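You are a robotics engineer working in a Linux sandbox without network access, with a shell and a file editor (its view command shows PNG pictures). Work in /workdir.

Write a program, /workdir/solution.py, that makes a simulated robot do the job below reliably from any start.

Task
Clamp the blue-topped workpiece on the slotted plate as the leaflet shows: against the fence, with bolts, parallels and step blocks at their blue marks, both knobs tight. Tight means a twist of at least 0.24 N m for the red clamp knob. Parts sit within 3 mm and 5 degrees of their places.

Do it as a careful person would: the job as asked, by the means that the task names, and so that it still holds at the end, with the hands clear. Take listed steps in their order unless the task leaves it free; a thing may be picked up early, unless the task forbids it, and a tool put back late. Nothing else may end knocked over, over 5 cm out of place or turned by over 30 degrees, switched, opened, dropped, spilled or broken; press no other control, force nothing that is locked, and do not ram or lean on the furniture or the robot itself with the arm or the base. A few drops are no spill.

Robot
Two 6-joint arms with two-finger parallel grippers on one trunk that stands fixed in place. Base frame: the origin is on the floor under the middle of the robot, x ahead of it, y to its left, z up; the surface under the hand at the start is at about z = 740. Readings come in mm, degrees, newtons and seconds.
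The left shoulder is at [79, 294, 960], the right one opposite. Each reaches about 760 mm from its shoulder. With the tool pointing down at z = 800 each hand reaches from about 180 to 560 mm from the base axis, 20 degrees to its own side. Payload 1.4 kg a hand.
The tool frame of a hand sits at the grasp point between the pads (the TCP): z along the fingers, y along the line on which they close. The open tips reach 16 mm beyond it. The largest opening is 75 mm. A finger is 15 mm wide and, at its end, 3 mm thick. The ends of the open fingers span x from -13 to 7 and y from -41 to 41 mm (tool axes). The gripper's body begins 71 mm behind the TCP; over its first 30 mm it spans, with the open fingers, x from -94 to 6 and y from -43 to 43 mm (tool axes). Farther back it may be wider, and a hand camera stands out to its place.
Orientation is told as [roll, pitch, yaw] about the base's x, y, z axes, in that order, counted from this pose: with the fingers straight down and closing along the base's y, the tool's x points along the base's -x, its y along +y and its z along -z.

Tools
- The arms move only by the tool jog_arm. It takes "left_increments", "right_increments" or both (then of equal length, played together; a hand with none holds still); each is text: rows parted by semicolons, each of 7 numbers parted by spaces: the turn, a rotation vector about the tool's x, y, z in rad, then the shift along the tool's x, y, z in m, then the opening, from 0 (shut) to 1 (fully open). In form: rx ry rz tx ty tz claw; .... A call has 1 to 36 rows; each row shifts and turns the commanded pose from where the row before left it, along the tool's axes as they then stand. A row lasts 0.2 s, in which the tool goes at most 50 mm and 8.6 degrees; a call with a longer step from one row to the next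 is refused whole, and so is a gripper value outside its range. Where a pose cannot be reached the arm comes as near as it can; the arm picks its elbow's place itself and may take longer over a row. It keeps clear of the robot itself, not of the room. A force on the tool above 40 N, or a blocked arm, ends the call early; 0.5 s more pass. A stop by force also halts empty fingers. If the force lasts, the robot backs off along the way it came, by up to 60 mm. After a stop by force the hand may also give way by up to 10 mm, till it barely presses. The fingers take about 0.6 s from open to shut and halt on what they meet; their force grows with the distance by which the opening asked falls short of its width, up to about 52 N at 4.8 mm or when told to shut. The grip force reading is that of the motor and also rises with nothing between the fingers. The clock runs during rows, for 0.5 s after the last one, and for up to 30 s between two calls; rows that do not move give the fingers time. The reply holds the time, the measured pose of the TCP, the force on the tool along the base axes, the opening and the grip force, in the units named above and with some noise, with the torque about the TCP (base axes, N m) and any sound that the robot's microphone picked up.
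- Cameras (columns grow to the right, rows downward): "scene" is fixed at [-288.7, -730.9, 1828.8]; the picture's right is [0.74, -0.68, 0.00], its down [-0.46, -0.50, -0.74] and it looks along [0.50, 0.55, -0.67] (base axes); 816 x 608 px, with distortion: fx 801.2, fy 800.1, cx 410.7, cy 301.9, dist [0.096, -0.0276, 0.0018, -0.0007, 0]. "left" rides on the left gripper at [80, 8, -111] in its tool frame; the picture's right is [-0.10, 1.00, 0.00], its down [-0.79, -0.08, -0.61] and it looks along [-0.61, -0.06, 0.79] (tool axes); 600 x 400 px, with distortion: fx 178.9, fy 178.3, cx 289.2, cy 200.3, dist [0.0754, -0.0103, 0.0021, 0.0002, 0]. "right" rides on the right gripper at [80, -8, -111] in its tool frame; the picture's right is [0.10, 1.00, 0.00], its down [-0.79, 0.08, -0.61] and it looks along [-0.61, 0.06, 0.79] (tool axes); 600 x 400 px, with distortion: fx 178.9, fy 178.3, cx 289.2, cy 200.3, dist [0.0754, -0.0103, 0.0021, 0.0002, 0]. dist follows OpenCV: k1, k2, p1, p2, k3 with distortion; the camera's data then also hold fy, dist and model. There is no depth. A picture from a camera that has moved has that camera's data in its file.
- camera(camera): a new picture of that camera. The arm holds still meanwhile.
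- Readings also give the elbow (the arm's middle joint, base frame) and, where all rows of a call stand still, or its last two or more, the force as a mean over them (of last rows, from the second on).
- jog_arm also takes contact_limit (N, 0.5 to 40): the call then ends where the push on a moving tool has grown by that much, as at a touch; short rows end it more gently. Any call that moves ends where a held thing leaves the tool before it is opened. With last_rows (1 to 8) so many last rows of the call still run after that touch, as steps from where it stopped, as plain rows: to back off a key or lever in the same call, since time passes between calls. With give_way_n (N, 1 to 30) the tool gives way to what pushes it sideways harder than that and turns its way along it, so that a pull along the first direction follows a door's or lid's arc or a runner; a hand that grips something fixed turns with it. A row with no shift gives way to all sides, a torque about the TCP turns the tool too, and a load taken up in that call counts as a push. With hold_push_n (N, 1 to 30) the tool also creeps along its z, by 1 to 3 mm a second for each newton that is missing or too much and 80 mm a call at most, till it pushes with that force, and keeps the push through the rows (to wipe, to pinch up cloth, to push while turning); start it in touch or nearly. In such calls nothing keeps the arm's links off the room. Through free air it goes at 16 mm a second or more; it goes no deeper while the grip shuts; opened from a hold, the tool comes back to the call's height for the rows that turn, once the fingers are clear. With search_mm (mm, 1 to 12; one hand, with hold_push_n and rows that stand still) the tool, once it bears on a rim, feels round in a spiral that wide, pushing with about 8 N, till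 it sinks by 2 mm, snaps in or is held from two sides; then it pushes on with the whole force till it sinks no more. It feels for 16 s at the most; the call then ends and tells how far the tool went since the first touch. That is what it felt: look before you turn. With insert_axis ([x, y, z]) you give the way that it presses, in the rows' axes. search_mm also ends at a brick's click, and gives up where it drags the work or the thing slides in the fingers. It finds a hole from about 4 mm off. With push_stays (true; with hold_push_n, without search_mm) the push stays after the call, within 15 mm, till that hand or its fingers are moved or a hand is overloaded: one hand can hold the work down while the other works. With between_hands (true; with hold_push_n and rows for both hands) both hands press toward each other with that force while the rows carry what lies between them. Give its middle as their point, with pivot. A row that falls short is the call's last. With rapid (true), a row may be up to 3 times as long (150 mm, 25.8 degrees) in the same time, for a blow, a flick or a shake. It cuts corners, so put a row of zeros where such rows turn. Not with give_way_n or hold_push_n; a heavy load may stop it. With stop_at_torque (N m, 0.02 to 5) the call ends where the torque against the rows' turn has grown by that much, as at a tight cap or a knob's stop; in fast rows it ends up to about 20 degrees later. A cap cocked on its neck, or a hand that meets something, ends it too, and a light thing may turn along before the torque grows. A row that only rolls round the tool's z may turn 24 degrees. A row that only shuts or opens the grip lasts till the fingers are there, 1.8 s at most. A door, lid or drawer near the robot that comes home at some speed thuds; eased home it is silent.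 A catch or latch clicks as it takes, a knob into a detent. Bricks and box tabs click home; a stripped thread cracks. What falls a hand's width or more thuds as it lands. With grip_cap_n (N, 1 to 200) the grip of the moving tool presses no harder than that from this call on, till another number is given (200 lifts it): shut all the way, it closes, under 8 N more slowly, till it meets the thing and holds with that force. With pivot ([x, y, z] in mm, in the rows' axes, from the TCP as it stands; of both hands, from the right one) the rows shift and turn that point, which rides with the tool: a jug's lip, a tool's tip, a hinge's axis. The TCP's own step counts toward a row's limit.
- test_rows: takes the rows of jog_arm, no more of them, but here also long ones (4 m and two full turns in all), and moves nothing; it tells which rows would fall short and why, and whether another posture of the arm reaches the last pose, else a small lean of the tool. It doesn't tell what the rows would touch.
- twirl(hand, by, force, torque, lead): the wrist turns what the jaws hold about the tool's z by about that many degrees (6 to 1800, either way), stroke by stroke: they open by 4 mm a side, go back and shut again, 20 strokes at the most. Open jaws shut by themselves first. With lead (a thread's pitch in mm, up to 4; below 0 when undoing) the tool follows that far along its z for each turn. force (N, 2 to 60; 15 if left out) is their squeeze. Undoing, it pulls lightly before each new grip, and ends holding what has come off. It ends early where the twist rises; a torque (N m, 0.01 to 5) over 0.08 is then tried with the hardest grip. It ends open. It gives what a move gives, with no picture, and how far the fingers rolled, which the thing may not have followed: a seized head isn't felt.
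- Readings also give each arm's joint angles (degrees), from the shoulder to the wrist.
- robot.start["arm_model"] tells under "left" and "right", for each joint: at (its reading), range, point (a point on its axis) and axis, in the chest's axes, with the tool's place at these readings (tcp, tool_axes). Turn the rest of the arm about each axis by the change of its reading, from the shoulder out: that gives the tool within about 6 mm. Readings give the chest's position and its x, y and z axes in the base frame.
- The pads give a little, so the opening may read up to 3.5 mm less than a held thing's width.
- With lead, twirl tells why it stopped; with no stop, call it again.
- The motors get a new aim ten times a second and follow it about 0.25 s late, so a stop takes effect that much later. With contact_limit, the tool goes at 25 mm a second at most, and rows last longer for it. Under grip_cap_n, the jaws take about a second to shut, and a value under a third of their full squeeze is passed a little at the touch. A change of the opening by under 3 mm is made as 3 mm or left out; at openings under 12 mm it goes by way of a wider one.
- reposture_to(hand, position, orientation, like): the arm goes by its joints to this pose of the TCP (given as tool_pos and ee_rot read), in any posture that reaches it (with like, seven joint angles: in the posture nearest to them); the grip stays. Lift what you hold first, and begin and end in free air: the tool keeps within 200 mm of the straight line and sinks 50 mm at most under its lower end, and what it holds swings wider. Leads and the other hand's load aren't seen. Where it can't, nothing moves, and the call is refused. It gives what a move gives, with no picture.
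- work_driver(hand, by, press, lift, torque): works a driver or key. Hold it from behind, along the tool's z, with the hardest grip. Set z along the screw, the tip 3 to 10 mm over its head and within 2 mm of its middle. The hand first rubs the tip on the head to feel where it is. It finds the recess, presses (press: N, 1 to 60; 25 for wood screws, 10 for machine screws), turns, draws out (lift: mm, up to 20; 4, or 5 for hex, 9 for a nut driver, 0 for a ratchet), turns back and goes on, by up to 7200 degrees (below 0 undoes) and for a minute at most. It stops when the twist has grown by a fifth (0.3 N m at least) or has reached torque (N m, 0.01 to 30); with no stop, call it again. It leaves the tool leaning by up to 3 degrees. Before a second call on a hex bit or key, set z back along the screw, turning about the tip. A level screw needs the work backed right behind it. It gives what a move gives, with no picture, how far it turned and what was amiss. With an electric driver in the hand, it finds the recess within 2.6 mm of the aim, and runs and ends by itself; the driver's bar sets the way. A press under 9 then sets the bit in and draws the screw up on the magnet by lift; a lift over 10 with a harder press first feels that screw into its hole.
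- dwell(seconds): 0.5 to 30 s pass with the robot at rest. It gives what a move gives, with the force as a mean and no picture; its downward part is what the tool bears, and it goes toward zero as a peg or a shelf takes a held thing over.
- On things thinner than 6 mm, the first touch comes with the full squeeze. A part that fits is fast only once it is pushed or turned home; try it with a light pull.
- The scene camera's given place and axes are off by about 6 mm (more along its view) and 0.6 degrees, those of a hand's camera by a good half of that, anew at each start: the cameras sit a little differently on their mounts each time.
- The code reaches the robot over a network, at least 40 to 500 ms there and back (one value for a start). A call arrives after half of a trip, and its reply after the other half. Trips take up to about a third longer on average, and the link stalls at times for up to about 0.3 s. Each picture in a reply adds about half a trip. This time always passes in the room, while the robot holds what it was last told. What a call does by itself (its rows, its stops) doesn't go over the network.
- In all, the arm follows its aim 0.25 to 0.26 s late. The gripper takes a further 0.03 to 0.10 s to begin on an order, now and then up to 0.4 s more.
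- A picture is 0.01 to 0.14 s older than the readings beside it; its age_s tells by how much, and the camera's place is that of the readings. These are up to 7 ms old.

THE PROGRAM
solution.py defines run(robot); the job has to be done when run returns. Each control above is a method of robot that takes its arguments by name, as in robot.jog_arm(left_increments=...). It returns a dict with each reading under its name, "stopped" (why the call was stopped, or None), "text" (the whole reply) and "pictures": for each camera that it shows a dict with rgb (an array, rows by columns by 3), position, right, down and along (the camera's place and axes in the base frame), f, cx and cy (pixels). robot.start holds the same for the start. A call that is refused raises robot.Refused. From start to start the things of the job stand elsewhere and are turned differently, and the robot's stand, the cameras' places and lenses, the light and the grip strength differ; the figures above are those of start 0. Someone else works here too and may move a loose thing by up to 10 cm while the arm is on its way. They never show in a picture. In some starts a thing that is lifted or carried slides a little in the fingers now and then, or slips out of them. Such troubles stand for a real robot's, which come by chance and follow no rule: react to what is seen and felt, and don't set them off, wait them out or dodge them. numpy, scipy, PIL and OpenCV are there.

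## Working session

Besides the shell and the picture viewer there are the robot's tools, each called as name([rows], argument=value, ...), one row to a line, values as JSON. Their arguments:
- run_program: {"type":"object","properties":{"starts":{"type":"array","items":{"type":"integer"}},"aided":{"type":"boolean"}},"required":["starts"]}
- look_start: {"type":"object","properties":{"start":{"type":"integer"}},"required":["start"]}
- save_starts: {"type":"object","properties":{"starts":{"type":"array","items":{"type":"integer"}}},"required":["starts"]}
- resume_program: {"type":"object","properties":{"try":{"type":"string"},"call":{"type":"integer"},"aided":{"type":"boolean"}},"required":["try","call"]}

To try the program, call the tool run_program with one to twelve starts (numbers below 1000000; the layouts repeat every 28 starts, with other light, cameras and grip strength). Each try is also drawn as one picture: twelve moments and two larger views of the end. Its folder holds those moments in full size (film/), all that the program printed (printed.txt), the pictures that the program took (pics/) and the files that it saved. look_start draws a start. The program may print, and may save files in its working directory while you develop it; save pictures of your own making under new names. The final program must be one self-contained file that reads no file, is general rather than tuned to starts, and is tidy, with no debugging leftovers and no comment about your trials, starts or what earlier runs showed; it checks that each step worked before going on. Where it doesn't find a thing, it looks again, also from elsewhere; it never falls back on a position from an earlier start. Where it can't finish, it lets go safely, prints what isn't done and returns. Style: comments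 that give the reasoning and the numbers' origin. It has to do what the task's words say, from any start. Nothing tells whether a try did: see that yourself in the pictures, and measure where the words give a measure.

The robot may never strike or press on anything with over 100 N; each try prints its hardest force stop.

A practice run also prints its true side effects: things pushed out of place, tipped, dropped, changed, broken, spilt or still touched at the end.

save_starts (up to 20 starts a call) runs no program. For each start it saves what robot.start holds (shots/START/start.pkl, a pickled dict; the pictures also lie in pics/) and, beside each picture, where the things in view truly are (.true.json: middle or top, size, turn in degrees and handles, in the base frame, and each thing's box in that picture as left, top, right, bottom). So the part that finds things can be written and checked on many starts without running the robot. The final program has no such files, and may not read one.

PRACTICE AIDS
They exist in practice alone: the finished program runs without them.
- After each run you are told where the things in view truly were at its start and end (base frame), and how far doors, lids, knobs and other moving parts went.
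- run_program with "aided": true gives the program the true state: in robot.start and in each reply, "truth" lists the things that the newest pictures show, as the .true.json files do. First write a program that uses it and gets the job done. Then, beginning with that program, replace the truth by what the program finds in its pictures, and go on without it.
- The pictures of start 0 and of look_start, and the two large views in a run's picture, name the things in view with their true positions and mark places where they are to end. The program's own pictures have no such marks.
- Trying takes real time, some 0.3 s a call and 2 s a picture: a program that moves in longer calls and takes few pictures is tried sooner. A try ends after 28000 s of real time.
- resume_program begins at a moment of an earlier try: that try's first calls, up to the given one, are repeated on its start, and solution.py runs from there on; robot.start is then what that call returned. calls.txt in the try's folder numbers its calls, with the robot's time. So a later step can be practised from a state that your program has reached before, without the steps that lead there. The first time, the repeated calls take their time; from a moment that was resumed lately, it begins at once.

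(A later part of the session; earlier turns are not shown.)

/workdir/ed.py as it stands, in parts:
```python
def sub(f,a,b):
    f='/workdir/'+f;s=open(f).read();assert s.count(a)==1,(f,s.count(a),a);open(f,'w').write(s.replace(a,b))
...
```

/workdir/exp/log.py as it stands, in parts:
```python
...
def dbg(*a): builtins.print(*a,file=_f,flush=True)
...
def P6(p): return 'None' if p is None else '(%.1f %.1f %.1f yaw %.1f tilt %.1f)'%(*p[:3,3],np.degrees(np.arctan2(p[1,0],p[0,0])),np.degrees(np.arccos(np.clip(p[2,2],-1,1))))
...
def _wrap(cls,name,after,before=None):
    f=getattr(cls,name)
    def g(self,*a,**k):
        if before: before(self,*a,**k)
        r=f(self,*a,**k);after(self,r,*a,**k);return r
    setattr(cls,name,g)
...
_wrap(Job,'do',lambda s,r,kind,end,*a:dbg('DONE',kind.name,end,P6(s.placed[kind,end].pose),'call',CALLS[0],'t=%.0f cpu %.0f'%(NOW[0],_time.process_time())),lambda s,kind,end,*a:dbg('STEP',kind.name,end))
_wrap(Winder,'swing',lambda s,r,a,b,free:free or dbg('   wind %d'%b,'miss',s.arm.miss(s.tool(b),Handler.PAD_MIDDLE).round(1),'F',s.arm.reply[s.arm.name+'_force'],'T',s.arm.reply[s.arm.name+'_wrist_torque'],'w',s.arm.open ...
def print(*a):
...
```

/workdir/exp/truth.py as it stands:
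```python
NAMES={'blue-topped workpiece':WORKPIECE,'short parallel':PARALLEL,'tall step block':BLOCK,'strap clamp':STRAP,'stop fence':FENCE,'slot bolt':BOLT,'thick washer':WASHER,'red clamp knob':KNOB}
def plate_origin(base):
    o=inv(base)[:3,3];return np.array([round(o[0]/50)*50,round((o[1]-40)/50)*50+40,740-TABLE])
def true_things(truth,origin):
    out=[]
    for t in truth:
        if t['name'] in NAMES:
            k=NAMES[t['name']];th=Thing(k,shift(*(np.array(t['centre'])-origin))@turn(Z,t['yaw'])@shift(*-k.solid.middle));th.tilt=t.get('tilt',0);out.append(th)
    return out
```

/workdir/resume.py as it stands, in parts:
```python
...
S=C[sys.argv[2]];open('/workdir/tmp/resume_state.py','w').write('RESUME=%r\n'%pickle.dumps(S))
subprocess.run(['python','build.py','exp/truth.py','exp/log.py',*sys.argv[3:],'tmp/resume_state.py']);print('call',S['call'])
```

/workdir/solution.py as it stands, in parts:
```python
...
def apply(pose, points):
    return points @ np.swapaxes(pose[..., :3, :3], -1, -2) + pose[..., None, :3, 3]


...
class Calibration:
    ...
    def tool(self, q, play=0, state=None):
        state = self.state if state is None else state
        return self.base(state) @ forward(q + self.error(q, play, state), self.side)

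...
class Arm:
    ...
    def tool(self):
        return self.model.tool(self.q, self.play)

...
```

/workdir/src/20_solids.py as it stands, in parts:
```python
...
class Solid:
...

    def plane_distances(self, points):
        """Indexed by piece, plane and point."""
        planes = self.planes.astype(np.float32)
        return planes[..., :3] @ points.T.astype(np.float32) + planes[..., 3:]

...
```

```bash
cd /workdir && cat src/10_geometry.py src/30_models.py src/35_parts.py
```

```text
import contextlib
import functools

import cv2
import numpy as np
from scipy.spatial import ConvexHull
from scipy.spatial.transform import Rotation

# ---------------------------------------------------------------- rigid motions
# A pose is a 4 x 4 matrix; lengths are in mm and angles in degrees throughout.

X, Y, Z = 0, 1, 2


def shift(x=0.0, y=0.0, z=0.0):
    pose = np.eye(4)
    pose[:3, 3] = x, y, z
    return pose


def turn(axis, degrees):
    """Rotation about a coordinate axis; an array of angles gives an array of poses."""
    a = np.radians(degrees)
    pose = np.zeros(np.shape(a) + (4, 4)) + np.eye(4)
    i, j = (axis + 1) % 3, (axis + 2) % 3
    pose[..., i, i] = pose[..., j, j] = np.cos(a)
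    pose[..., j, i], pose[..., i, j] = np.sin(a), -np.sin(a)
    return pose


def about(point, motion):
    """A motion carried out about a point rather than about the origin."""
    return shift(*point) @ motion @ shift(*-np.asarray(point))


def twist(step):
    """The pose of a shift (first three numbers) and a rotation vector (last three)."""
    pose = shift(*step[:3])
    pose[:3, :3] = cv2.Rodrigues(np.radians(np.array(step[3:], float)))[0]
    return pose


def untwist(pose):
    angles = Rotation.from_matrix(pose[..., :3, :3]).as_rotvec(degrees=True)
    return np.concatenate([pose[..., :3, 3], angles], -1)


def raised(pose, height):
    return shift(z=height) @ pose


def heading_of(pose):
    return np.degrees(np.arctan2(pose[Y, X], pose[X, X]))


inv = np.linalg.inv
norm = np.linalg.norm


def apply(pose, points):
    return points @ np.swapaxes(pose[..., :3, :3], -1, -2) + pose[..., None, :3, 3]


def unit(vectors):
    return vectors / (norm(vectors, axis=-1, keepdims=True) + 1e-12)


def grid(*axes):
    """All combinations of the given values, one to a row."""
    return np.stack(np.meshgrid(*axes, indexing="ij"), -1).reshape(-1, len(axes)).astype(float)


# ---------------------------------------------------------------- arm kinematics
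# Link lengths and joint ranges are those of robot.start["arm_model"]. `side` is +1 for the
# left arm and -1 for its mirror image, the right one. The third of the seven joints in the
# readings is a dummy and is left out.

SHOULDER = np.array([60.0, 300.0, 960.0])
UPPER_ARM, FOREARM, ELBOW_OFFSET, SHOULDER_OFFSET = 264.0, 245.0, 60.0, 20.0
WRIST, HAND, TCP_OFFSET = 73.9, 166.4, 44.0
JOINT_MIN = np.array([-148.0, -88.0, 15.0, -88.0, 2.0, -118.0])
JOINT_MAX = np.array([173.0, 118.0, 175.0, 88.0, 178.0, 118.0])
FINGERS_DOWN = turn(Y, 180)


def forward(q, side):
    """The tool's pose in the base frame for the joint angles q[..., 6]."""
    return (shift(*SHOULDER * [1, side, 1]) @ turn(Z, -side * q[..., 0]) @ shift(SHOULDER_OFFSET)
            @ turn(Y, q[..., 1]) @ shift(z=UPPER_ARM)
            @ turn(Y, q[..., 2]) @ shift(-ELBOW_OFFSET, 0, FOREARM)
            @ turn(Y, q[..., 3]) @ shift(z=WRIST)
            @ turn(X, -side * (q[..., 4] - 90)) @ turn(Z, -side * q[..., 5])
            @ shift(TCP_OFFSET, 0, HAND))


def backward(pose, side):
    """Joint angles (elbow up) for tool poses; NaN where the arm is too short."""
    wrist = (pose @ [-TCP_OFFSET, 0, -HAND, 1])[..., :3] - SHOULDER * [1, side, 1]
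    azimuth = np.degrees(np.arctan2(wrist[..., 1], wrist[..., 0]))
    m = turn(Z, -azimuth) @ pose
    pitch = np.arctan2(m[..., 0, 2], m[..., 2, 2]) % (2 * np.pi)
    out = np.hypot(wrist[..., 0], wrist[..., 1]) - SHOULDER_OFFSET - WRIST * np.sin(pitch)
    up = wrist[..., 2] - WRIST * np.cos(pitch)
    lower = np.hypot(FOREARM, ELBOW_OFFSET)
    cos = (out ** 2 + up ** 2 - UPPER_ARM ** 2 - lower ** 2) / (2 * UPPER_ARM * lower)
    bend = np.arccos(np.where(abs(cos) <= 1, cos, np.nan))
    lift = np.arctan2(out, up) - np.arctan2(lower * np.sin(bend), UPPER_ARM + lower * cos)
    elbow = bend + np.arctan2(ELBOW_OFFSET, FOREARM)
    rest = np.degrees([lift, elbow, pitch - lift - elbow,
                       np.pi / 2 + side * np.arcsin(m[..., 1, 2].clip(-1, 1)),
                       -side * np.arctan2(m[..., 1, 0], m[..., 1, 1])])
    return np.stack([-side * azimuth, *rest], -1)


def joint_room(q):
    """Degrees to the nearest joint limit; negative where the pose is out of reach."""
    return np.nan_to_num(np.minimum(q - JOINT_MIN, JOINT_MAX - q).min(-1), nan=-99.0)


def jacobian(function, x, step=1e-3):
    """Derivative of a pose by the numbers x, as twists in the pose's own axes."""
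    home = inv(function(x))
    return untwist(np.array([home @ function(x + e) for e in np.eye(len(x)) * step])).T / step


# ---------------------------------------------------------------- the hand
# Tool frame. The finger's outline was triangulated from the hand camera at several openings;
# the body's box is the one in the robot's description, with 4 mm to spare.

MAX_OPENING = 75.0
FINGER_FRONT, FINGER_TIP, FINGER_END = 6.4, 16.0, -7.0
CAMERA_MOUNT = {1: twist([80.3, 7.9, -110.85, -28.46, -31.33, 91.74]),
                -1: twist([80.3, -7.9, -110.85, -30.54, -27.70, 81.10])}


def finger_solid(margin):
    """The finger on the +y side, with its pad in the plane y = 0."""
    sections = [box(back - margin, FINGER_FRONT + margin, 0, thickness + margin, z, z)
                for z, back, thickness in ((FINGER_TIP + margin, FINGER_END, 2.6), (8, -11, 3.9),
                                           (-12, -29.5, 7.5), (-72, -88, 32))]
    return Solid(*[np.vstack(pair) for pair in zip(sections, sections[1:])])


def finger_marks(opening):
    """The fingers' outline as the hand's camera sees it."""
    front = FINGER_FRONT
    lines = ([(front, 3.13, 12), (front, 7.47, -12.2), (front, 16.64, -34), (front, 24.05, -52)],
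             [(-10.9, 0, 8), (-17.1, 0, 1), (-34, 1.2, -17)],
             [(front, 0.2, 14.6), (front, 2.1, 14.6)])
    marks = Marks(1.2)
    for line in lines:
        for side in (1, -1):
            marks.add((np.array(line) + [0, opening / 2, 0]) * [1, side, 1])
    return marks


FINGER_SHADOW = finger_solid(1.2)
MIRROR = np.diag([1.0, -1, 1, 1])
BODY = Solid(box(-98, 10, -52, 52, -105, -58), rod(38, -250, -105, x=-TCP_OFFSET, sides=12))


# Points that stand for the hand in collision checks. The camera is a 22 mm cube on a stalk.
FINGER_SKIN = np.vstack([(skin := finger_solid(0).skin(2.5))[skin[:, 2] > -8],
                         (skin := finger_solid(0).skin(4.5))[skin[:, 2] <= -8]])
BODY_SKIN = np.vstack([
    Solid(box(-94, 6, -44, 44, -92, -64)).skin(12),
    *[apply(mount, grid([-11, 0, 11], [-11, 0, 11], [-24, -13, -2])) for mount in CAMERA_MOUNT.values()],
    along(np.array([80, 0, -116]), np.array([-14, 0, -116]), 10),
    circle(75, -190, x=-TCP_OFFSET, sides=12)])
# The few that come nearest to the table as the hand tilts, each with its headroom.
HAND_OUTLINE = np.array([(FINGER_FRONT, 0, FINGER_TIP + 0.5, 1), (FINGER_END, 0, FINGER_TIP + 0.5, 1),
                         (106, 0, -120, 1), (-96, 0, -62, 1)])


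def hand_blockers(tool, opening):
    return [(FINGER_SHADOW, tool @ shift(y=opening / 2)), (BODY, tool),
            (FINGER_SHADOW, tool @ MIRROR @ shift(y=opening / 2))]


# ---------------------------------------------------------------- the plate
# The plate's frame is the world frame: origin in the middle of its top, x away from the robot,
# y to the left along the slots. All sizes were measured in close pictures.

TABLE, TABLE_FRONT, TABLE_LEFT, TABLE_RIGHT = -30.0, -195.0, 335.0, -480.0
SLOT_HALF, SLOT_PITCH, LAND_END = 4.8, 48.0, 102.0
RIM_X, RIM_Y, RIM_WIDTH = 62.0, 134.0, 8.0
BOLT_Y, FENCE_X, PIN_Y, PARALLEL_Y = 43.0, 32.0, 18.0, 20.0
SLOT_FLOOR = -13.5


def plate_marks():
    metal, rim, blue_line, blue_fill = (0, 1, 0), (0, 0, 1), (-0.5, -0.5, 1), (-0.5, -0.5, 1)
    s, p, e, x, y, w = SLOT_HALF, SLOT_PITCH, LAND_END, RIM_X, RIM_Y, RIM_WIDTH
    marks = Marks()
    for near, far in ((s, p - s), (s - p, -s)):
        marks.add([(near, -e), (far, -e), (far, e), (near, e)], metal, closed=True)
    half = [(p + s, e), (p + s, -e), (x, -e), (x, -y), (-x, -y), (-x, -e)]
    marks.add(half + [(-a, -b) for a, b in half], metal, closed=True)
    marks.add(np.array([(-1, -1), (1, -1), (1, 1), (-1, 1)]) * (x + w, y + w), rim, closed=True)
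    for end in (1, -1):
        marks.add(circle(4.1, 0, FENCE_X, end * PIN_Y, 12)[::-1], metal, closed=True)
        marks.add([(-7.5, end * BOLT_Y), (-17, end * BOLT_Y + 4), (-17, end * BOLT_Y - 4)],
                  blue_fill, closed=True)
        a, b = end * (PARALLEL_Y - 6.5), end * (PARALLEL_Y + 6.5)
        strokes = [[(s + 1, a), (24, a), (24, b), (s + 1, b)]]
        strokes += [[(-s - 1, k), (s + 1 - p, k)] for k in (a, b)]
        strokes += [np.array([(s + 1, 53.6), (14, 53.6), (14, e - 2)]) * (k, end) for k in (1, -1)]
        for stroke in strokes:
            marks.add(stroke, blue_line, stroke=True)
    return marks


PLATE_MARKS = plate_marks()


# ---------------------------------------------------------------- colours
# Pictures are compared with the table's brown: `red` and `blue` are the logarithms of these
# channels over the green one, `light` is that of green, and all three are zero on the table.
# Each paint tells from 0 to 1 how well a colour fits; the ramps lie between the measured
# colours of table and parts.

def log_colour(rgb):
    r, g, b = np.moveaxis(np.log(rgb + 4), -1, 0)
    return np.stack([r - g, b - g, g], -1)


def ramp(value, low, high):
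    return ((value - low) / (high - low)).clip(0, 1)


def grey(red, blue, light):
    return ramp(blue - red, 0.12, 0.3) * ramp(blue, 0.7, 0.45) * ramp(red, -0.5, -0.38)


def black(red, blue, light):
    shade = ramp(light, -0.7, -1.0) * ramp(red, 0.3, 0.15) * ramp(red, -0.5, -0.38)
    return np.maximum(grey(red, blue, light) * ramp(light, 0.3, -0.1), shade)


def steel(red, blue, light):
    return grey(red, blue, light) * ramp(light, -0.25, 0.05)


def bright_steel(red, blue, light):
    return steel(red, blue, light) * ramp(blue - red, 0.24, 0.36)


def blue_or_steel(red, blue, light):
    return np.maximum(ramp(blue, 0.35, 0.6), 0.7 * steel(red, blue, light))


def knob_red(red, blue, light):
    return ramp(red, 0.2, 0.45)


def fence_green(red, blue, light):
    return ramp(red, -0.3, -0.42) * ramp(blue, 0.4, 0.25)


def not_table(red, blue, light):
    return ramp(np.hypot(red, blue) + ramp(abs(light), 0.8, 1.2), 0.14, 0.24)


# ---------------------------------------------------------------- the parts
# A part's frame has its origin in the middle of its foot and z up, as it is built in.
# All sizes were measured in close pictures.

def turns(count):
    return turn(Z, np.arange(count) * 360 / count)


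class Pinch:
    """Two opposite faces: `frame` lies midway with y across them, `faces` are (x0, x1, z0, z1)."""

    def __init__(self, frame, width, *faces):
        self.frame, self.width, self.faces = frame, width, np.array(faces, float)


class Kind:
    """What all parts of one sort share.

    `symmetry` lists the poses that leave it the same and `rests` its other stable attitudes.
    `painted` are the pieces that show in its `paint`; bare steel mirrors the table in its
    sides, so where none are given only the face that lies uppermost counts. `shiny` are bright
    pieces that tell its ends apart.
    """

    def __init__(self, name, solid, paint, painted, symmetry, rests, pinches, shiny=()):
        self.name, self.solid, self.paint, self.painted = name, solid, paint, painted
        self.symmetry, self.pinches, self.shiny = symmetry, pinches, shiny
        self.round = len(symmetry) >= 8  # its turn about its own axis does not matter
        self.skin = solid.skin(4)
        self.rests = [self.set_down(rest) for rest in [np.eye(4)] + rests]

    def set_down(self, attitude):
        """The attitude with its lowest point at z = 0 and its middle over the origin."""
        x, y, _ = apply(attitude, self.solid.middle[None])[0]
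        return shift(-x, -y, -self.solid.lowest(attitude)) @ attitude

    def patch(self, pose):
        if self.painted:
            return self.painted
        height = apply(pose, self.solid.corners)[:, 2]
        return [self.solid.corners[height > np.median(height)]]

    def middle(self, pose):
        return (pose @ np.r_[self.solid.middle, 1])[..., :3]

    def gap(self, pose, other):
        """The least twist, about the part's middle, from `pose` to `other` or its equals."""
        centre = shift(*self.solid.middle)
        gaps = untwist(inv(pose @ centre) @ other @ self.symmetry @ centre)
        return gaps[norm(gaps, axis=1).argmin()] * [1, 1, 1, 1, 1, not self.round]


class Thing:
    def __init__(self, kind, pose=None):
        self.kind, self.pose = kind, pose  # no pose: it is not found, or it is in a hand
        self.goal = None  # where it is to be built in, once that is settled
        self.alarms = 0  # how often it has seemed to be gone

    @property
    def middle(self):
        return self.kind.middle(self.pose)

    def near_goal(self):
        return (self.pose is not None and self.goal is not None
                and norm((self.middle - self.kind.middle(self.goal))[:2]) < 15)

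    def error(self):
        """How far it is off its goal, in mm or in twice as many degrees."""
        gap = self.kind.gap(self.pose, self.goal)
        return max(norm(gap[:3]), norm(gap[3:]) / 2)

    def overlaps(self, other):
        """Whether another part, as it was sighted, would reach well into this one."""
        depth = self.kind.solid.distance(apply(inv(self.pose) @ other.pose, other.kind.skin))
        return (depth < -2).mean() > 0.04 or norm(self.middle - other.middle) < 9


ACROSS_X, ACROSS_Y, ACROSS_Z = turn(Z, 90), np.eye(4), turn(X, 90)
WHITE = np.array([0.33, 0.33, 0.33])


def workpiece():
    marks = Marks().add(circle(1, 20, sides=4) @ [[29.2, 24.2, 0], [-29.2, 24.2, 0], [0, 0, 1]],
                        (-0.5, -0.5, 1), closed=True)
    for line in ([(-27, 0, 20), (27, 0, 20)], [(0, -22, 20), (0, 22, 20)]):
        marks.add(line, (0.5, 0.5, 0), stroke=True)
    return Kind("workpiece", Solid(box(-30, 30, -25, 25, 0, 20), marks=marks), blue_or_steel, None,
                turns(2), [turn(X, 90), turn(Y, 90), turn(X, 180)],
                [Pinch(ACROSS_Y, 50, (-30, 30, 0, 20)), Pinch(ACROSS_X, 60, (-25, 25, 0, 20)),
                 Pinch(shift(z=10) @ ACROSS_Z, 20, (-30, 30, -25, 25))])


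def parallel():
    over = shift(z=16) @ turn(X, 180)
    return Kind("parallel", Solid(box(-5, 5, -35, 35, 0, 16)), steel, None,
                np.vstack([turns(2), turns(2) @ over]), [turn(Y, 90), turn(X, 90)],
                [Pinch(ACROSS_X, 10, (-35, 35, 0, 16)), Pinch(ACROSS_Y, 70, (-5, 5, 0, 16)),
                 Pinch(shift(z=8) @ ACROSS_Z, 16, (-5, 5, -35, 35))])


def step_block():
    steps = [(9 * i - 22.5, 22.5, 9 * i, 9 * i + 9) for i in range(5)]
    slabs = [box(x0, x1, -12.5, 12.5, z0, z1) for x0, x1, z0, z1 in steps]
    lengthwise = [Pinch(shift((x0 + x1) / 2) @ ACROSS_X, x1 - x0, (-12.5, 12.5, z0, z1))
                  for x0, x1, z0, z1 in steps[2:]]
    # Lying on its back, the block has the same shape as standing.
    on_back = shift(z=22.5) @ twist(np.r_[0, 0, 0, unit(np.array([1, 0, -1])) * 180]) @ shift(z=-22.5)
    return Kind("step block", Solid(*slabs), black, slabs, np.array([np.eye(4), on_back]),
                [turn(X, 90), turn(Y, -135)], [Pinch(ACROSS_Y, 25, *steps), *lengthwise])


def strap():
    nose = np.vstack([box(-35, -21, -12, 12, 0, 5), box(-27, -21, -12, 12, 10, 10)])
    pieces = [nose, box(5, 35, -12, 12, 0, 10), box(-21, 5, 4.75, 12, 0, 10),
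              box(-21, 5, -12, -4.75, 0, 10)]
    return Kind("strap", Solid(*pieces), black, pieces, turns(1),
                [turn(X, 180), turn(X, 90), turn(X, -90), turn(Y, 90)],
                [Pinch(ACROSS_Y, 24, (-30, 35, 0, 10)), Pinch(ACROSS_X, 70, (-12, 12, 0, 5)),
                 Pinch(shift(z=5) @ ACROSS_Z, 10, (5, 35, -12, 12))])


def fence():
    body = box(-28, 28, -7, 7, 10, 38)
    pins = [np.vstack([circle(2.6, 0, x, sides=12), rod(3.9, 1.5, 10, x, sides=12)])
            for x in (-PIN_Y, PIN_Y)]
    return Kind("fence", Solid(body, *pins), fence_green, [body], turns(2),
                [turn(X, 90), turn(Y, 90), turn(X, 180)],
                [Pinch(ACROSS_Y, 14, (-28, 28, 10, 38)), Pinch(ACROSS_X, 56, (-7, 7, 10, 38))], pins)


def bolt():
    head = box(-11, 11, -8.5, 8.5, 0, 5.5)
    shank = np.vstack([rod(4, 5.5, 77, sides=12), circle(3, 78, sides=12)])
    thread = Marks(1.5).add(circle(4.1, 48, sides=12), WHITE, closed=True)
    return Kind("bolt", Solid(head, shank, marks=thread), black, [head, rod(4, 5.5, 48)], turns(2),
                [turn(X, 93.6), turn(Y, 95.6)],
                [Pinch(frame, 8, (-3, 3, 15, 72)) for frame in turns(8)[:4]], [rod(4, 48, 78)])


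def washer():
    hole = Marks(1.5).add(circle(4.5, 4), closed=True).add(circle(4.5, 0), closed=True)
    over = shift(z=4) @ turn(X, 180)
    return Kind("washer", Solid(rod(11, 0, 4, sides=24), marks=hole), bright_steel, None,
                np.vstack([turns(24), turns(24) @ over]), [], [Pinch(ACROSS_Y, 22, (-4, 4, 0, 4))])


def knob():
    half = np.array([(16, 0.6), (15.1, 2.2), (12.9, 5.35)])
    outline = np.vstack([half * signs for signs in grid([1, -1], [1, -1])])
    pair = np.vstack([np.c_[outline * scale, np.full(len(outline), z)]
                      for scale, z in ((1, 8), (1, 18.5), (0.91, 20))])
    lobes = list(apply(turns(8)[:4], pair))
    marks = Marks(1.5).add(circle(7, 20), (0, 0.5, 0.5), closed=True)
    marks.add(circle(4, 20), -WHITE, closed=True).add(circle(4, 0), WHITE, closed=True)
    flat = turn(Z, 22.5)
    return Kind("knob", Solid(*lobes, rod(9, 0, 8), marks=marks), knob_red, lobes, turns(8),
                [turn(X, 180), turn(X, 90) @ flat, turn(X, 54) @ flat],
                [Pinch(flat, 29.8, (-6, 6, 8, 18.5))])


def bearing_cap():
    """Another job's part, which is easily taken for the fence."""
    body, holes = box(-28, 28, -8.5, 8.5, 0, 12), Marks(1.5)
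    for x in (-20, 20):
        holes.add(circle(3, 12, x, sides=12), -WHITE, closed=True)
    return Kind("bearing cap", Solid(body, marks=holes), fence_green, [body], turns(2), [], [])


WORKPIECE, PARALLEL, BLOCK, STRAP = workpiece(), parallel(), step_block(), strap()
FENCE, BOLT, WASHER, KNOB, CAP = fence(), bolt(), washer(), knob(), bearing_cap()


# ---------------------------------------------------------------- fixtures

def kit_board():
    """The wooden board with sockets for the bolts, sleeves, and pegs for the washers."""
    pieces = [box(-150, 150, -62, 62, 0, 8)]
    for side in (1, -1):
        for wall in (box(-13.3, -9.3, -16, 16, 8, 20), box(-9.3, 9.3, -16, -12, 8, 20)):
            pieces += list(apply(shift(110, 34 * side) @ turns(2), wall))
        pieces += [rod(8.5, 8, 20, 35, 18 * side, 8), rod(7, 8, 17, -40, 34 * side, 8)]
    return Solid(*pieces)


def slotted_plate():
    half = [box(-70, 70, RIM_Y, 142, SLOT_FLOOR, 0), box(RIM_X, 70, -RIM_Y, RIM_Y, SLOT_FLOOR, 0),
            box(SLOT_HALF, RIM_X, -LAND_END, LAND_END, SLOT_FLOOR, 0),
            box(-17, 17, 142, 172, TABLE, -10)]  # the last is the tab that holds it to the table
    return Solid(box(-70, 70, -142, 142, TABLE, SLOT_FLOOR),
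                 *[piece for original in half for piece in apply(turns(2), original)])


BOARD = kit_board()
BOARD_PLACES = {BOLT: [shift(110, y, 8) @ turn(Z, 90) for y in (34, -34)],
                WASHER: [shift(-40, y, 17) for y in (34, -34)]}
# The leaflet leans back by 30 degrees on a wedge; it is given 6 mm to spare.
LEAFLET = Solid(np.vstack([box(-6, 175, -224, 224, 0, 0), box(150, 175, -224, 224, 275, 275)]))
# Until the bench is surveyed, the hands keep out of the room in which the leaflet may stand,
# and above the bolts, which are the tallest parts.
LEAFLET_ZONE = Solid(LEAFLET.corners * [1, 1.3, 1] + [175, -20, TABLE])
TALL_ZONE = Solid(box(TABLE_FRONT, 330, TABLE_RIGHT, TABLE_LEFT, TABLE, TABLE + 86))
BEAM = Solid(box(-150, 150, -410, 410, 700, 900))  # it carries the arms; base frame
PLATE = slotted_plate()
```

```bash
cd /workdir && cat src/60_bench.py src/70_rig.py src/75_scout.py
```

```text
# ---------------------------------------------------------------- the bench

class Relief:
    """Height map of the bench in 1 mm cells, to tell how much room a hand has.

    A hand that is above the map can also be lifted straight out.
    """

    CORNER, SIZE = np.array([-450, -600]), (850, 1250)
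    MARGINS = np.array([0, 1, 2, 3, 5, 8, 12, 20])

    def __init__(self, solids, floor):
        height = np.full(self.SIZE, floor, np.float32)
        for solid, pose in solids:
            self.stamp(height, solid, pose)
        discs = [cv2.getStructuringElement(cv2.MORPH_ELLIPSE, (2 * m + 1,) * 2) if m < 6
                 else np.ones((int(1.7 * m) | 1,) * 2, np.uint8) for m in self.MARGINS]
        self.maps = np.stack([cv2.dilate(height, disc) for disc in discs], -1)

    def stamp(self, height, solid, pose):
        for piece, planes in zip(solid.pieces, solid.planes):
            corners = apply(pose, piece)[:, :2] - self.CORNER
            low = np.floor(corners.min(0)).astype(int).clip(0, self.SIZE)
            high = np.ceil(corners.max(0) + 1).astype(int).clip(0, self.SIZE)
            x, y = np.ogrid[low[0]:high[0], low[1]:high[1]]
            top, bottom = np.inf, -np.inf
            for a, b, c, d in np.unique(planes, axis=0) @ inv(pose):
                level = a * (x + self.CORNER[0]) + b * (y + self.CORNER[1]) + d
                if c > -1e-4:
                    top = np.minimum(top, -level / max(c, 1e-4))
                else:
                    bottom = np.maximum(bottom, -level / c)
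            cells = height[low[0]:high[0], low[1]:high[1]]
            np.maximum(cells, top, out=cells, where=top > bottom, casting="unsafe")

    def below(self, points):
        """The greatest height within each of the MARGINS round the points."""
        cells = np.rint(points[..., :2] - self.CORNER).astype(int).clip(0, np.subtract(self.SIZE, 1))
        return self.maps[cells[..., 0], cells[..., 1]]

    def room(self, points, headroom):
        """Sideways room (mm) of each set of points; -1 if one lacks `headroom` below it."""
        above = points[..., 2:].astype(np.float32) - np.float32(headroom) > self.below(points)
        return np.r_[-1, self.MARGINS][above.all(-2).sum(-1)]

    def hand_room(self, tools, opening, headroom=1.0):
        """Sideways room of the whole hand at each pose. The body is modelled more coarsely
        than the fingers, so it is given 3 mm more below and 5 mm more all round."""
        room = self.room(apply(tools, BODY_SKIN), headroom + 3)
        room = np.where(room == self.MARGINS[-1], room, room - 5)
        opening = np.broadcast_to(opening, room.shape)
        for side in (1, -1):
            free = room >= 0
            finger = (FINGER_SKIN + opening[free, None, None] * [0, 0.5, 0]) * [1, side, 1]
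            room[free] = np.minimum(room[free], self.room(apply(tools[free], finger), headroom))
        return room


class Bench:
    """What is known to lie where."""

    PARTS = {BOLT: 2, FENCE: 1, PARALLEL: 2, WORKPIECE: 1, BLOCK: 2, STRAP: 2, WASHER: 2, KNOB: 2}
    CELL = 2.5
    LITTER_TOP = TABLE + 24  # the other jobs' parts on this table are no higher

    def __init__(self):
        self.things = [Thing(kind) for kind, count in self.PARTS.items() for _ in range(count)]
        self.begun = False
        self.fixtures = {PLATE: np.eye(4)}
        self.zones = {LEAFLET_ZONE: np.eye(4), TALL_ZONE: np.eye(4)}  # these bar hands, not sight
        self.table = level_grid((TABLE_FRONT, 330), (TABLE_RIGHT, TABLE_LEFT), self.CELL, TABLE)
        self.litter = np.zeros(self.table.shape[:2], bool)  # where things of no known kind lie

    def missing(self, kind=None):
        return [t for t in self.things if t.pose is None and kind in (None, t.kind)]

    def solids(self, but=()):
        return [*self.fixtures.items(),
                *[(t.kind.solid, t.pose) for t in self.things if t.pose is not None and t not in but]]

    def relief(self, but=(), floor=TABLE):
        return Relief([*self.solids(but), *self.zones.items()], floor)

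    def ground(self, centre, half):
        """The part of the table within `half` of a point, raised where the board lies, and
        where the plate does once anything can have fallen on it."""
        first, last = self.cells(centre - half), self.cells(centre + half)
        points = self.table[first[0]:last[0] + 1, first[1]:last[1] + 1].copy()
        for solid, half_size, top in ((BOARD, (150, 62), TABLE + 8), (PLATE, (70, 142), 0)):
            if solid in self.fixtures and (solid is BOARD or self.begun):
                local = apply(inv(self.fixtures[solid]), points)[..., :2]
                points[(abs(local) < half_size).all(-1), 2] = top
        return points

    def cells(self, points):
        cells = np.rint((points[..., :2] - self.table[0, 0, :2]) / self.CELL).astype(int)
        return cells.clip(0, np.subtract(self.litter.shape, 1))

    def in_litter(self, points):
        """For each set of points, how deep (mm) it may dip into things of no known kind."""
        i, j = np.moveaxis(self.cells(points), -1, 0)
        return (self.litter[i, j] * (self.LITTER_TOP - points[..., 2])).max(-1, initial=0)

    def chart(self, views):
        """Note where something unknown covers the table."""
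        covered, _ = mosaic(views, self.table, not_table, self.solids())
        # A part hides some table in each view; only what is never bare has a footing there.
        litter = cv2.morphologyEx(np.uint8(covered > 0.75), cv2.MORPH_OPEN, np.ones((3, 3))) > 0
        near_known = Relief(self.solids(), TABLE).below(self.table)[..., 4] > TABLE + 1
        self.litter = litter & ~near_known

    def free_spots(self, kind, but):
        """Points of the table where a part can be put down, and the free room round each."""
        taken = self.litter | (self.relief(but).below(self.table)[..., 0] > TABLE + 1)
        taken[:6] = taken[:, -6:] = True  # the table's front and left edges
        room = cv2.distanceTransform(np.uint8(~taken), cv2.DIST_L2, 5) * self.CELL
        spots, room = self.table[::4, ::4].reshape(-1, 3), room[::4, ::4].ravel()
        enough = room > kind.solid.radius + 4
        return spots[enough], room[enough]


# ---------------------------------------------------------------- looking and getting about

PARKED = np.array([-35.0, 0.0, 100.0, 75.0, 90.0, -30.0])  # out to the arm's own side
CRUISE = TABLE + 46  # above any part that someone may have put in the way


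def hand_poses(headings, tilts):
    """Tool orientations with level closing axis: turned about z, then the fingers tipped forward."""
    pairs = grid(headings, tilts)
    return turn(Z, pairs[:, 0]) @ FINGERS_DOWN @ turn(Y, -pairs[:, 1]), pairs


def comfort(q, slack=0):
    """A cost that grows near the joints' limits; infinite where the arm has no room to trim,
    is nearly straight, or brings the hand's camera close to its own foot or upper arm."""
    room = np.minimum(joint_room(q), np.nan_to_num(q[..., 2], nan=0) - 25)
    q = np.nan_to_num(q) * [0, 1, 1, 1, 1, 1]
    camera = (forward(q, 1) @ CAMERA_MOUNT[1])[..., :3, 3] - SHOULDER - [SHOULDER_OFFSET, 0, 0]
    upper_arm = turn(Y, q[..., 1])[..., :3, 2]
    nearest = upper_arm * (camera * upper_arm).sum(-1, keepdims=True).clip(-60, UPPER_ARM)
    return np.where((room > 3 - slack) & (norm(camera - nearest, axis=-1) > 95 - 3 * slack),
                    8 / np.maximum(room, 3), np.inf)


def stretch(q):
    """From 0 to 1, how nearly straight the arm is; then it jerks by 3 mm instead of 1."""
    return ramp(np.nan_to_num(q[..., 2]), 55, 35)


def joint_path(waypoints):
    """Points about two degrees apart on the straight joint moves through the waypoints."""
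    return np.vstack([np.linspace(a, b, int(abs(b - a).max() / 2) + 2)
                      for a, b in zip(waypoints, waypoints[1:])])


class Rig:
    """The two arms with their cameras, and the bench as far as it is known."""

    def __init__(self, robot):
        self.arms = [Arm(robot, "left"), Arm(robot, "right")]
        self.bench = Bench()

    def other(self, arm):
        return self.arms[arm is self.arms[0]]

    def snap(self, arm, search=False):
        """Take a picture and, where it shows enough of the plate, calibrate the arm by it."""
        picture, model = arm.picture(), arm.model

        def plate_in_camera(state):
            return inv(model.tool(arm.q, arm.play, state) @ model.mount(state))

        def view():
            blockers = hand_blockers(arm.tool, arm.width + 0.4 if arm.load else arm.opening)
            return View(picture, inv(plate_in_camera(model.state)), blockers, arm.brown)

        others = self.bench.solids()[1:]
        if arm.load:
            others.append((arm.load.kind.solid, arm.tool @ arm.hold))
        first = view()
        if search:
            loose = np.diag([6, 6, 10, 3, 3, 2.0])
            fit = best_fit([first], PLATE_MARKS, plate_guesses(first), loose)
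            fit = Fit([first], PLATE_MARKS, fit.pose, loose)
        else:
            fit = Fit([first], PLATE_MARKS, np.eye(4), 1.5 * model.doubt(plate_in_camera), others)
        locked = fit.count > 150 and fit.support > 0.5
        if locked:
            model.absorb(plate_in_camera, inv(first.pose) @ fit.pose, fit.information)
        result = view()
        result.locked, result.plate = locked, fit
        return result

    def see_fingers(self, arm):
        """Find how the camera sits on its mount, from the fingers' outline."""
        model = arm.model

        def hand_in_camera(state):
            return inv(model.mount(state))

        view = View(arm.picture(), model.mount())
        basis = 1.5 * model.doubt(hand_in_camera)
        fit = Fit([view], finger_marks(arm.opening), np.eye(4), basis)
        if fit.support > 0.5:
            model.absorb(hand_in_camera, inv(view.pose) @ fit.pose, fit.information)

    def calibrate(self, arm):
        """Find the plate, then learn the arm's errors from views of it all round."""
        self.other(arm).follow([PARKED], 34)
        for x, y in ((330, 130), (300, 40), (380, 200), (260, 130)):
            arm.follow([backward(shift(x, arm.side * y, 965) @ FINGERS_DOWN, arm.side)], 34)
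            arm.synchronise()
            for opening in (25, MAX_OPENING):
                arm.grip(opening)
                self.see_fingers(arm)
            if self.snap(arm, search=True).locked:
                break
        else:
            raise Mishap("the slotted plate was not found")
        self.bench.zones[BEAM] = arm.model.base()
        views = []
        for heading, tilt, distance in ((0, 20, 270), (-25, 35, 250), (-60, 20, 230),
                                        (35, 15, 220), (-20, 50, 200)):
            for view in self.look(arm, (0, 0, 0), distance, heading=heading * arm.side, tilt=tilt):
                views.append(view if view.locked else self.snap(arm, search=True))
        arm.brown[:] = table_brown(views)

    def room(self, arm, relief, tools, headroom):
        """Sideways room of the hand and its load."""
        room = relief.hand_room(tools, arm.opening, headroom)
        if arm.load:
            room = np.minimum(room, relief.room(apply(tools @ arm.hold, arm.load.kind.skin), headroom))
        return room

    def rise(self, arm, q, height):
        """Waypoints from q upward; aslant where the arm cannot go straight up."""
        tool = arm.model.tool(q)
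        inward = unit((arm.shoulder - tool[:3, 3]) * [1, 1, 0])
        for slant in (0, 0.4, -0.4, 0.9, -0.9):
            offsets = np.outer(np.linspace(0, height, height // 25 + 2), slant * inward + [0, 0, 1])
            path = arm.joints(np.array([shift(*offset) @ tool for offset in offsets[1:]]))
            if np.isfinite(comfort(path, 2)).all():
                return list(path)
        return []

    def route(self, arm, goal):
        """The lowest way to the joint angles `goal` that has room, or else the roomiest."""
        relief, options = self.bench.relief(floor=CRUISE), []
        between = np.r_[(arm.q[0] + goal[0]) / 2, 10, 95, 70, 90, (arm.q[5] + goal[5]) / 2]
        for height, detour in [(h, []) for h in (0, 20, 45, 75, 110, 160)] + [(75, [between])]:
            up, down = ([q, *self.rise(arm, q, height)] if height else [q] for q in (arm.q, goal))
            path = joint_path([up[-1], *detour, down[-1]])
            room = self.room(arm, relief, arm.model.tool(path), 7)
            # Each end has been judged by itself, so only the way between them counts.
            away = np.minimum(abs(path - arm.q).max(1), abs(path - goal).max(1)) > 1.5
            faults = (room[away] < 5).sum() + 3 * np.isinf(comfort(path[away], 3)).sum()
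            options.append((faults, [*up[1:], *detour, *down[::-1]]))
            if not faults:
                break
        return min(options, key=lambda option: option[0])[1]

    def travel(self, arm, goal):
        """Go to the joint angles `goal`, with the other arm out of the way."""
        if goal is not PARKED and abs(self.other(arm).q - PARKED).max() > 10:
            self.travel(self.other(arm), PARKED)
        arm.follow(self.route(arm, goal), 34)

    def viewpoint(self, arm, point, distance, radius=40, heading=None, tilt=0, avoid=()):
        """Joint angles from which the camera sees `point` clear of the fingers, or None.

        The line of sight is about `tilt` from the vertical, and unlike those of the views in
        `avoid`.
        """
        poses, pairs = hand_poses(np.arange(-180, 180, 15), np.arange(-30, 61, 10))
        # Between the picture's upper edge and the fingertips there are 44 degrees of free sight.
        half = min(np.degrees(np.arctan(radius / distance)), 21)
        down = np.tan(np.radians(np.linspace(half - 5, 35 - half, 3)))
        rays = unit(np.array([(-x, y, 1) for x in down for y in (-0.45, 0, 0.45)]))
        mount = arm.model.mount()[:3, 3]
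        tools = np.repeat(poses, len(rays), 0)
        pairs, rays = np.repeat(pairs, len(rays), 0), np.tile(rays, (len(poses), 1))
        sight = np.einsum("nij,nj->ni", tools[:, :3, :3], rays)
        tools[:, :3, 3] = point - distance * sight - tools[:, :3, :3] @ mount
        q = arm.joints(tools)
        cost = comfort(q) + abs(np.nan_to_num(q) - arm.q).max(1) / 120 + abs(rays[:, 1])
        cost += abs(np.degrees(np.arccos(-sight[:, 2].clip(-1, 1))) - tilt) / 15
        if heading is not None:
            cost += abs((pairs[:, 0] - heading + 180) % 360 - 180) / 20
        for view in avoid:
            cost += 4 * np.exp(-(norm(sight - unit(point - view.eye), axis=1) / 0.5) ** 2)
        best = np.argsort(cost)[:min(300, np.isfinite(cost).sum())]
        best = best[self.room(arm, self.bench.relief(floor=CRUISE), tools[best], 10) >= 12]
        return q[best[0]] if len(best) else None

    def look(self, arm, point, distance, **wishes):
        """A list with one view of the point; it is empty where the arm has no view of it."""
        for extra in (0, 30, 70, 130):
            q = self.viewpoint(arm, np.array(point, float), distance + extra, **wishes)
            if q is not None:
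                self.travel(arm, q)
                return [self.snap(arm)]
        return []


# ---------------------------------------------------------------- finding the parts

class Scout:
    """Finds the parts and keeps track of them."""

    # Table points that together show each arm's half of the bench; more for a second round.
    TOURS = [{1: [(-140, 40), (-130, 230), (0, 280), (185, 265), (140, 70)],
              -1: [(-140, -120), (-140, -310), (-20, -280), (110, -290), (100, -170)]},
             {1: [(-120, 140), (-60, 320), (60, 200), (100, 320), (230, 290), (120, 0)],
              -1: [(-120, -30), (-80, -220), (-100, -400), (30, -390), (30, -210), (190, -330),
                   (130, -90)]}]
    # True parts score 1.0 to 1.7 from close by and a little less from afar; chance gives up to 0.8.
    LIKELY, SURE, CLEAR = 0.65, 0.9, 1.1

    def __init__(self, rig):
        self.rig, self.bench = rig, rig.bench

    def tour(self, arm, number):
        return [view for x, y in self.TOURS[number % 2][arm.side]
                for view in self.rig.look(arm, (x, y, TABLE), 230, radius=90)]

    def survey(self):
        """Calibrate the arms and find the fixtures and the parts."""
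        bench, views = self.bench, []
        for arm in self.rig.arms:
            self.rig.calibrate(arm)
            views += self.tour(arm, 0)
        bench.fixtures[LEAFLET] = find_leaflet(views)
        del bench.zones[LEAFLET_ZONE]
        board = find_board(views)
        if board.support > 0.3:
            bench.fixtures[BOARD] = board.pose
        # What is found masks its place for the rest, so the clearest sightings go first. Before
        # all come the bolts, whose shiny ends look like other parts lying behind them.
        self.assign(views, bench.missing(BOLT), self.SURE)
        self.assign(views, bench.missing(), self.CLEAR)
        self.assign(views, bench.missing(), self.LIKELY)
        if bench.missing():
            views += self.tour(self.rig.arms[1], 1) + self.tour(self.rig.arms[0], 1)
            self.assign(views, bench.missing(), self.LIKELY)
        bench.chart(views)
        del bench.zones[TALL_ZONE]
        bench.begun = True

    def sightings(self, views, kind, centre, half, spots, but, expected=()):
        board = self.bench.fixtures.get(BOARD)
        seats = [board @ place for place in BOARD_PLACES.get(kind, []) if board is not None]
        seats = [pose for pose in seats if norm((kind.middle(pose) - centre)[:2]) < half]
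        found = find(views, kind, self.bench.ground(centre, half), self.bench.solids(but), spots,
                     expected, seats)
        if kind is PARALLEL:
            # The plate's lands and rim look just like it, and on them it hardly shows.
            for s in found:
                if (abs(s.middle[:2]) < [75, 147]).all():
                    s.score += 0.3 if any(norm(kind.gap(s.pose, pose)) < 8 for pose in expected) else -9
            found.sort(key=lambda s: -s.score)
        return [s for s in found if not any(
            t.overlaps(s) for t in self.bench.things if t.pose is not None and t not in but)]

    def assign(self, views, things, least, centre=np.zeros(3), half=500):
        """Give the things the best sightings round a point."""
        missing, seen = list(things), []
        if any(thing.kind is FENCE for thing in things):
            missing += [Thing(CAP), Thing(CAP)]
        kinds = dict.fromkeys(thing.kind for thing in missing)
        found = [s for kind in kinds for s in self.sightings(views, kind, centre, half, 11, things)]
        for sighting in found:
            # Far from the plate lie the other jobs' parts, some of which look much alike.
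            sighting.score -= max(norm(sighting.middle) - 400, 0) / 300
        for sighting in sorted(found, key=lambda s: -s.score):
            takers = [thing for thing in missing if thing.kind is sighting.kind]
            if takers and sighting.score > least and not any(t.overlaps(sighting) for t in seen):
                takers[0].pose = sighting.pose
                missing.remove(takers[0])
                seen.append(takers[0])

    def views_of(self, point, distance, radius, count):
        """Views of a point from different sides, by the nearer arm if it can."""
        views = []
        for arm in sorted(self.rig.arms, key=lambda arm: norm(arm.shoulder - point)):
            while len(views) < count:
                more = self.rig.look(arm, point, distance, radius=radius, tilt=35, avoid=views)
                if not more:
                    break
                views += more
        return views

    def inspect(self, thing, sure):
        """Look closely at where a thing should be, and renew its pose; None if it is not there."""
        kind, centre = thing.kind, thing.middle
        views = self.views_of(centre, 140, kind.solid.radius, 2)
        expected = [thing.pose, thing.goal] if thing.near_goal() else [thing.pose]
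        found = self.sightings(views, kind, centre, 35, 2, [thing], expected)
        thing.pose = found[0].pose if found and found[0].score > sure else None
        if thing.pose is not None and not thing.near_goal():
            self.ground(thing, views)
        for rival in (STRAP, BLOCK, CAP):
            if thing.pose is not None and rival.paint is kind.paint and rival is not kind:
                if any(s.score > found[0].score and thing.overlaps(s)
                       for s in self.sightings(views, rival, thing.middle, 25, 1, [thing])):
                    thing.pose = None

    def ground(self, thing, views):
        """Pictures tell height only to 2 or 3 mm, so a part that near a support is set on it."""
        levels = np.array([TABLE, TABLE + 8, 0] + [TABLE + 17] * (thing.kind is WASHER))
        gaps = levels - thing.kind.solid.lowest(thing.pose)
        if abs(gaps).min() < 3.5:
            pose = raised(thing.pose, gaps[abs(gaps).argmin()])
            thing.pose = Fit(views, thing.kind.solid, pose, flat_doubt(pose, 2, 1, 0.1),
                             self.bench.solids([thing])).pose

    def review(self, things, sideways=1.5, height=0.15):
        """Measure built-in parts, whose height is known, from two sides."""
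        middle = np.mean([thing.middle for thing in things], 0)
        radius = max(norm(thing.middle - middle) + thing.kind.solid.radius for thing in things)
        views = self.views_of(middle, max(130, 2.5 * radius), radius, 2)
        for thing in things:
            basis = flat_doubt(thing.pose, sideways, 2, height)
            thing.pose = Fit(views, thing.kind.solid, thing.pose, basis, self.bench.solids([thing])).pose

    def locate(self, thing):
        """Make sure of a thing's pose; if it has gone, search round its place and then all over."""
        last = None if thing.pose is None else thing.middle
        for attempt in range(5):
            if attempt in (1, 2) and last is not None:
                views = self.views_of(last * [1, 1, 0] + [0, 0, TABLE], 170 + 50 * attempt, 90, 3)
                self.assign(views, [thing], self.LIKELY, last, 150)
            elif attempt:
                views = [view for arm in self.rig.arms for view in self.tour(arm, attempt)]
                self.assign(views, [thing], self.LIKELY)
            if thing.pose is not None:
                self.inspect(thing, self.SURE - 0.04 * attempt)
            if thing.pose is not None:
                return
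        raise Mishap(f"a {thing.kind.name} was not found")
```

```bash
cd /workdir && export OMP_NUM_THREADS=1 && cat > tmp/e3.py <<'EOF'
from ed import *
sub('src/20_solids.py','''    def plane_distances(self, points):
''','''    def lowest(self, pose):
        return apply(pose, self.corners)[:, Z].min()

    def plane_distances(self, points):
''')
sub('exp/log.py',"""_wrap(Winder,'swing',lambda s,r,a,b,free:free or dbg(""","""_wrap(Handler,'touch_down',lambda s,r,arm,pose,*a:dbg('  touch_down off %.1f'%r,P6(arm.tool@arm.hold),'aim',P6(pose)))
_wrap(Winder,'swing',lambda s,r,a,b,free=False,corrected=False:free or dbg(""")
EOF
python - < tmp/e3.py; cat ed.py; grep -n "free=" src/*; grep -n "\.put(" src/*; python build.py exp/truth.py exp/log.py; python -m pyflakes solution.py 2>&1 | head; cat sl.sh fin.py
```

```text
def sub(f,a,b):
    f='/workdir/'+f;s=open(f).read();assert s.count(a)==1,(f,s.count(a),a);open(f,'w').write(s.replace(a,b))
def between(f,a,b,new):
    f='/workdir/'+f;s=open(f).read();i=s.index(a);j=s.index(b,i) if b else len(s);open(f,'w').write(s[:i]+new+s[j:])
src/50_arm.py:202:    def follow(self, waypoints, step=30, free=True):
src/50_arm.py:212:    def line(self, goal, step=12, free=True):
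src/85_handler.py:94:        arm.line(raised(tool, 1), 5, free=False)
src/85_handler.py:119:        arm.line(raised(arm.tool, height), 7, free=False)
src/85_handler.py:155:        arm.line(tool, 3, free=False)
src/85_handler.py:245:        arm.line(raised(tool, -1), 5, free=False)
src/87_winder.py:42:    def swing(self, start, end, free=False, corrected=False):
src/87_winder.py:85:            self.swing(0, self.stroke, free=True)
src/87_winder.py:96:            self.swing(self.stroke, 0, free=True)
src/90_job.py:41:        self.handler.put(arm, pose)
src/90_job.py:130:        handler.put(arm, shift(tip[X] / 2) @ pose)
python3.13: No module named pyflakes
#!/bin/bash
# short log: sl.sh run
grep -E "^(STEP|DONE|PRINT| pick|  approach|  push|  review|  !!|Traceback|[A-Za-z<>_.]*(Error|Mishap))|SLID" /workdir/runs/$1/dbg.txt | grep -v ^STEP | cut -c1-${2:-150}
# fin.py run... : true offsets (mm) of each built-in part from its place over time (from the logged truth)
from dev import *
exec(open('exp/truth.py').read())
PL=[('bolt',0,43),('bolt',0,-43),('fence',32,0),('parallel',-12.5,-20),('parallel',-12.5,20),('workpiece',0,0),('step block',0,-77.5),('step block',0,77.5),('strap',0,-55),('strap',0,55)]
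for run in sys.argv[1:]:
    L=pickle.load(open(f'runs/{run}/log.pkl','rb'));out=[]
    for name,x,y in PL:
        H=[]
        for s in L['snaps']:
            if not s.get('truth') or s['load']==name: continue
            for t in true_things(s['truth'],plate_origin(s['base'])):
                d=(t.middle-[x,y,0])[:2]
                if t.kind.name==name and norm(d)<9:
                    h='%d,%d'%tuple(np.round(d+1e-3)) if name not in('parallel','step block') else '%.1f,%.1f'%tuple(d)
                    if not H or H[-1][1]!=h: H.append((s['n'],h))
        out.append(name[:5]+' '+' > '.join(h for n,h in H[-3:]))
    print(run,' | '.join(out))
```

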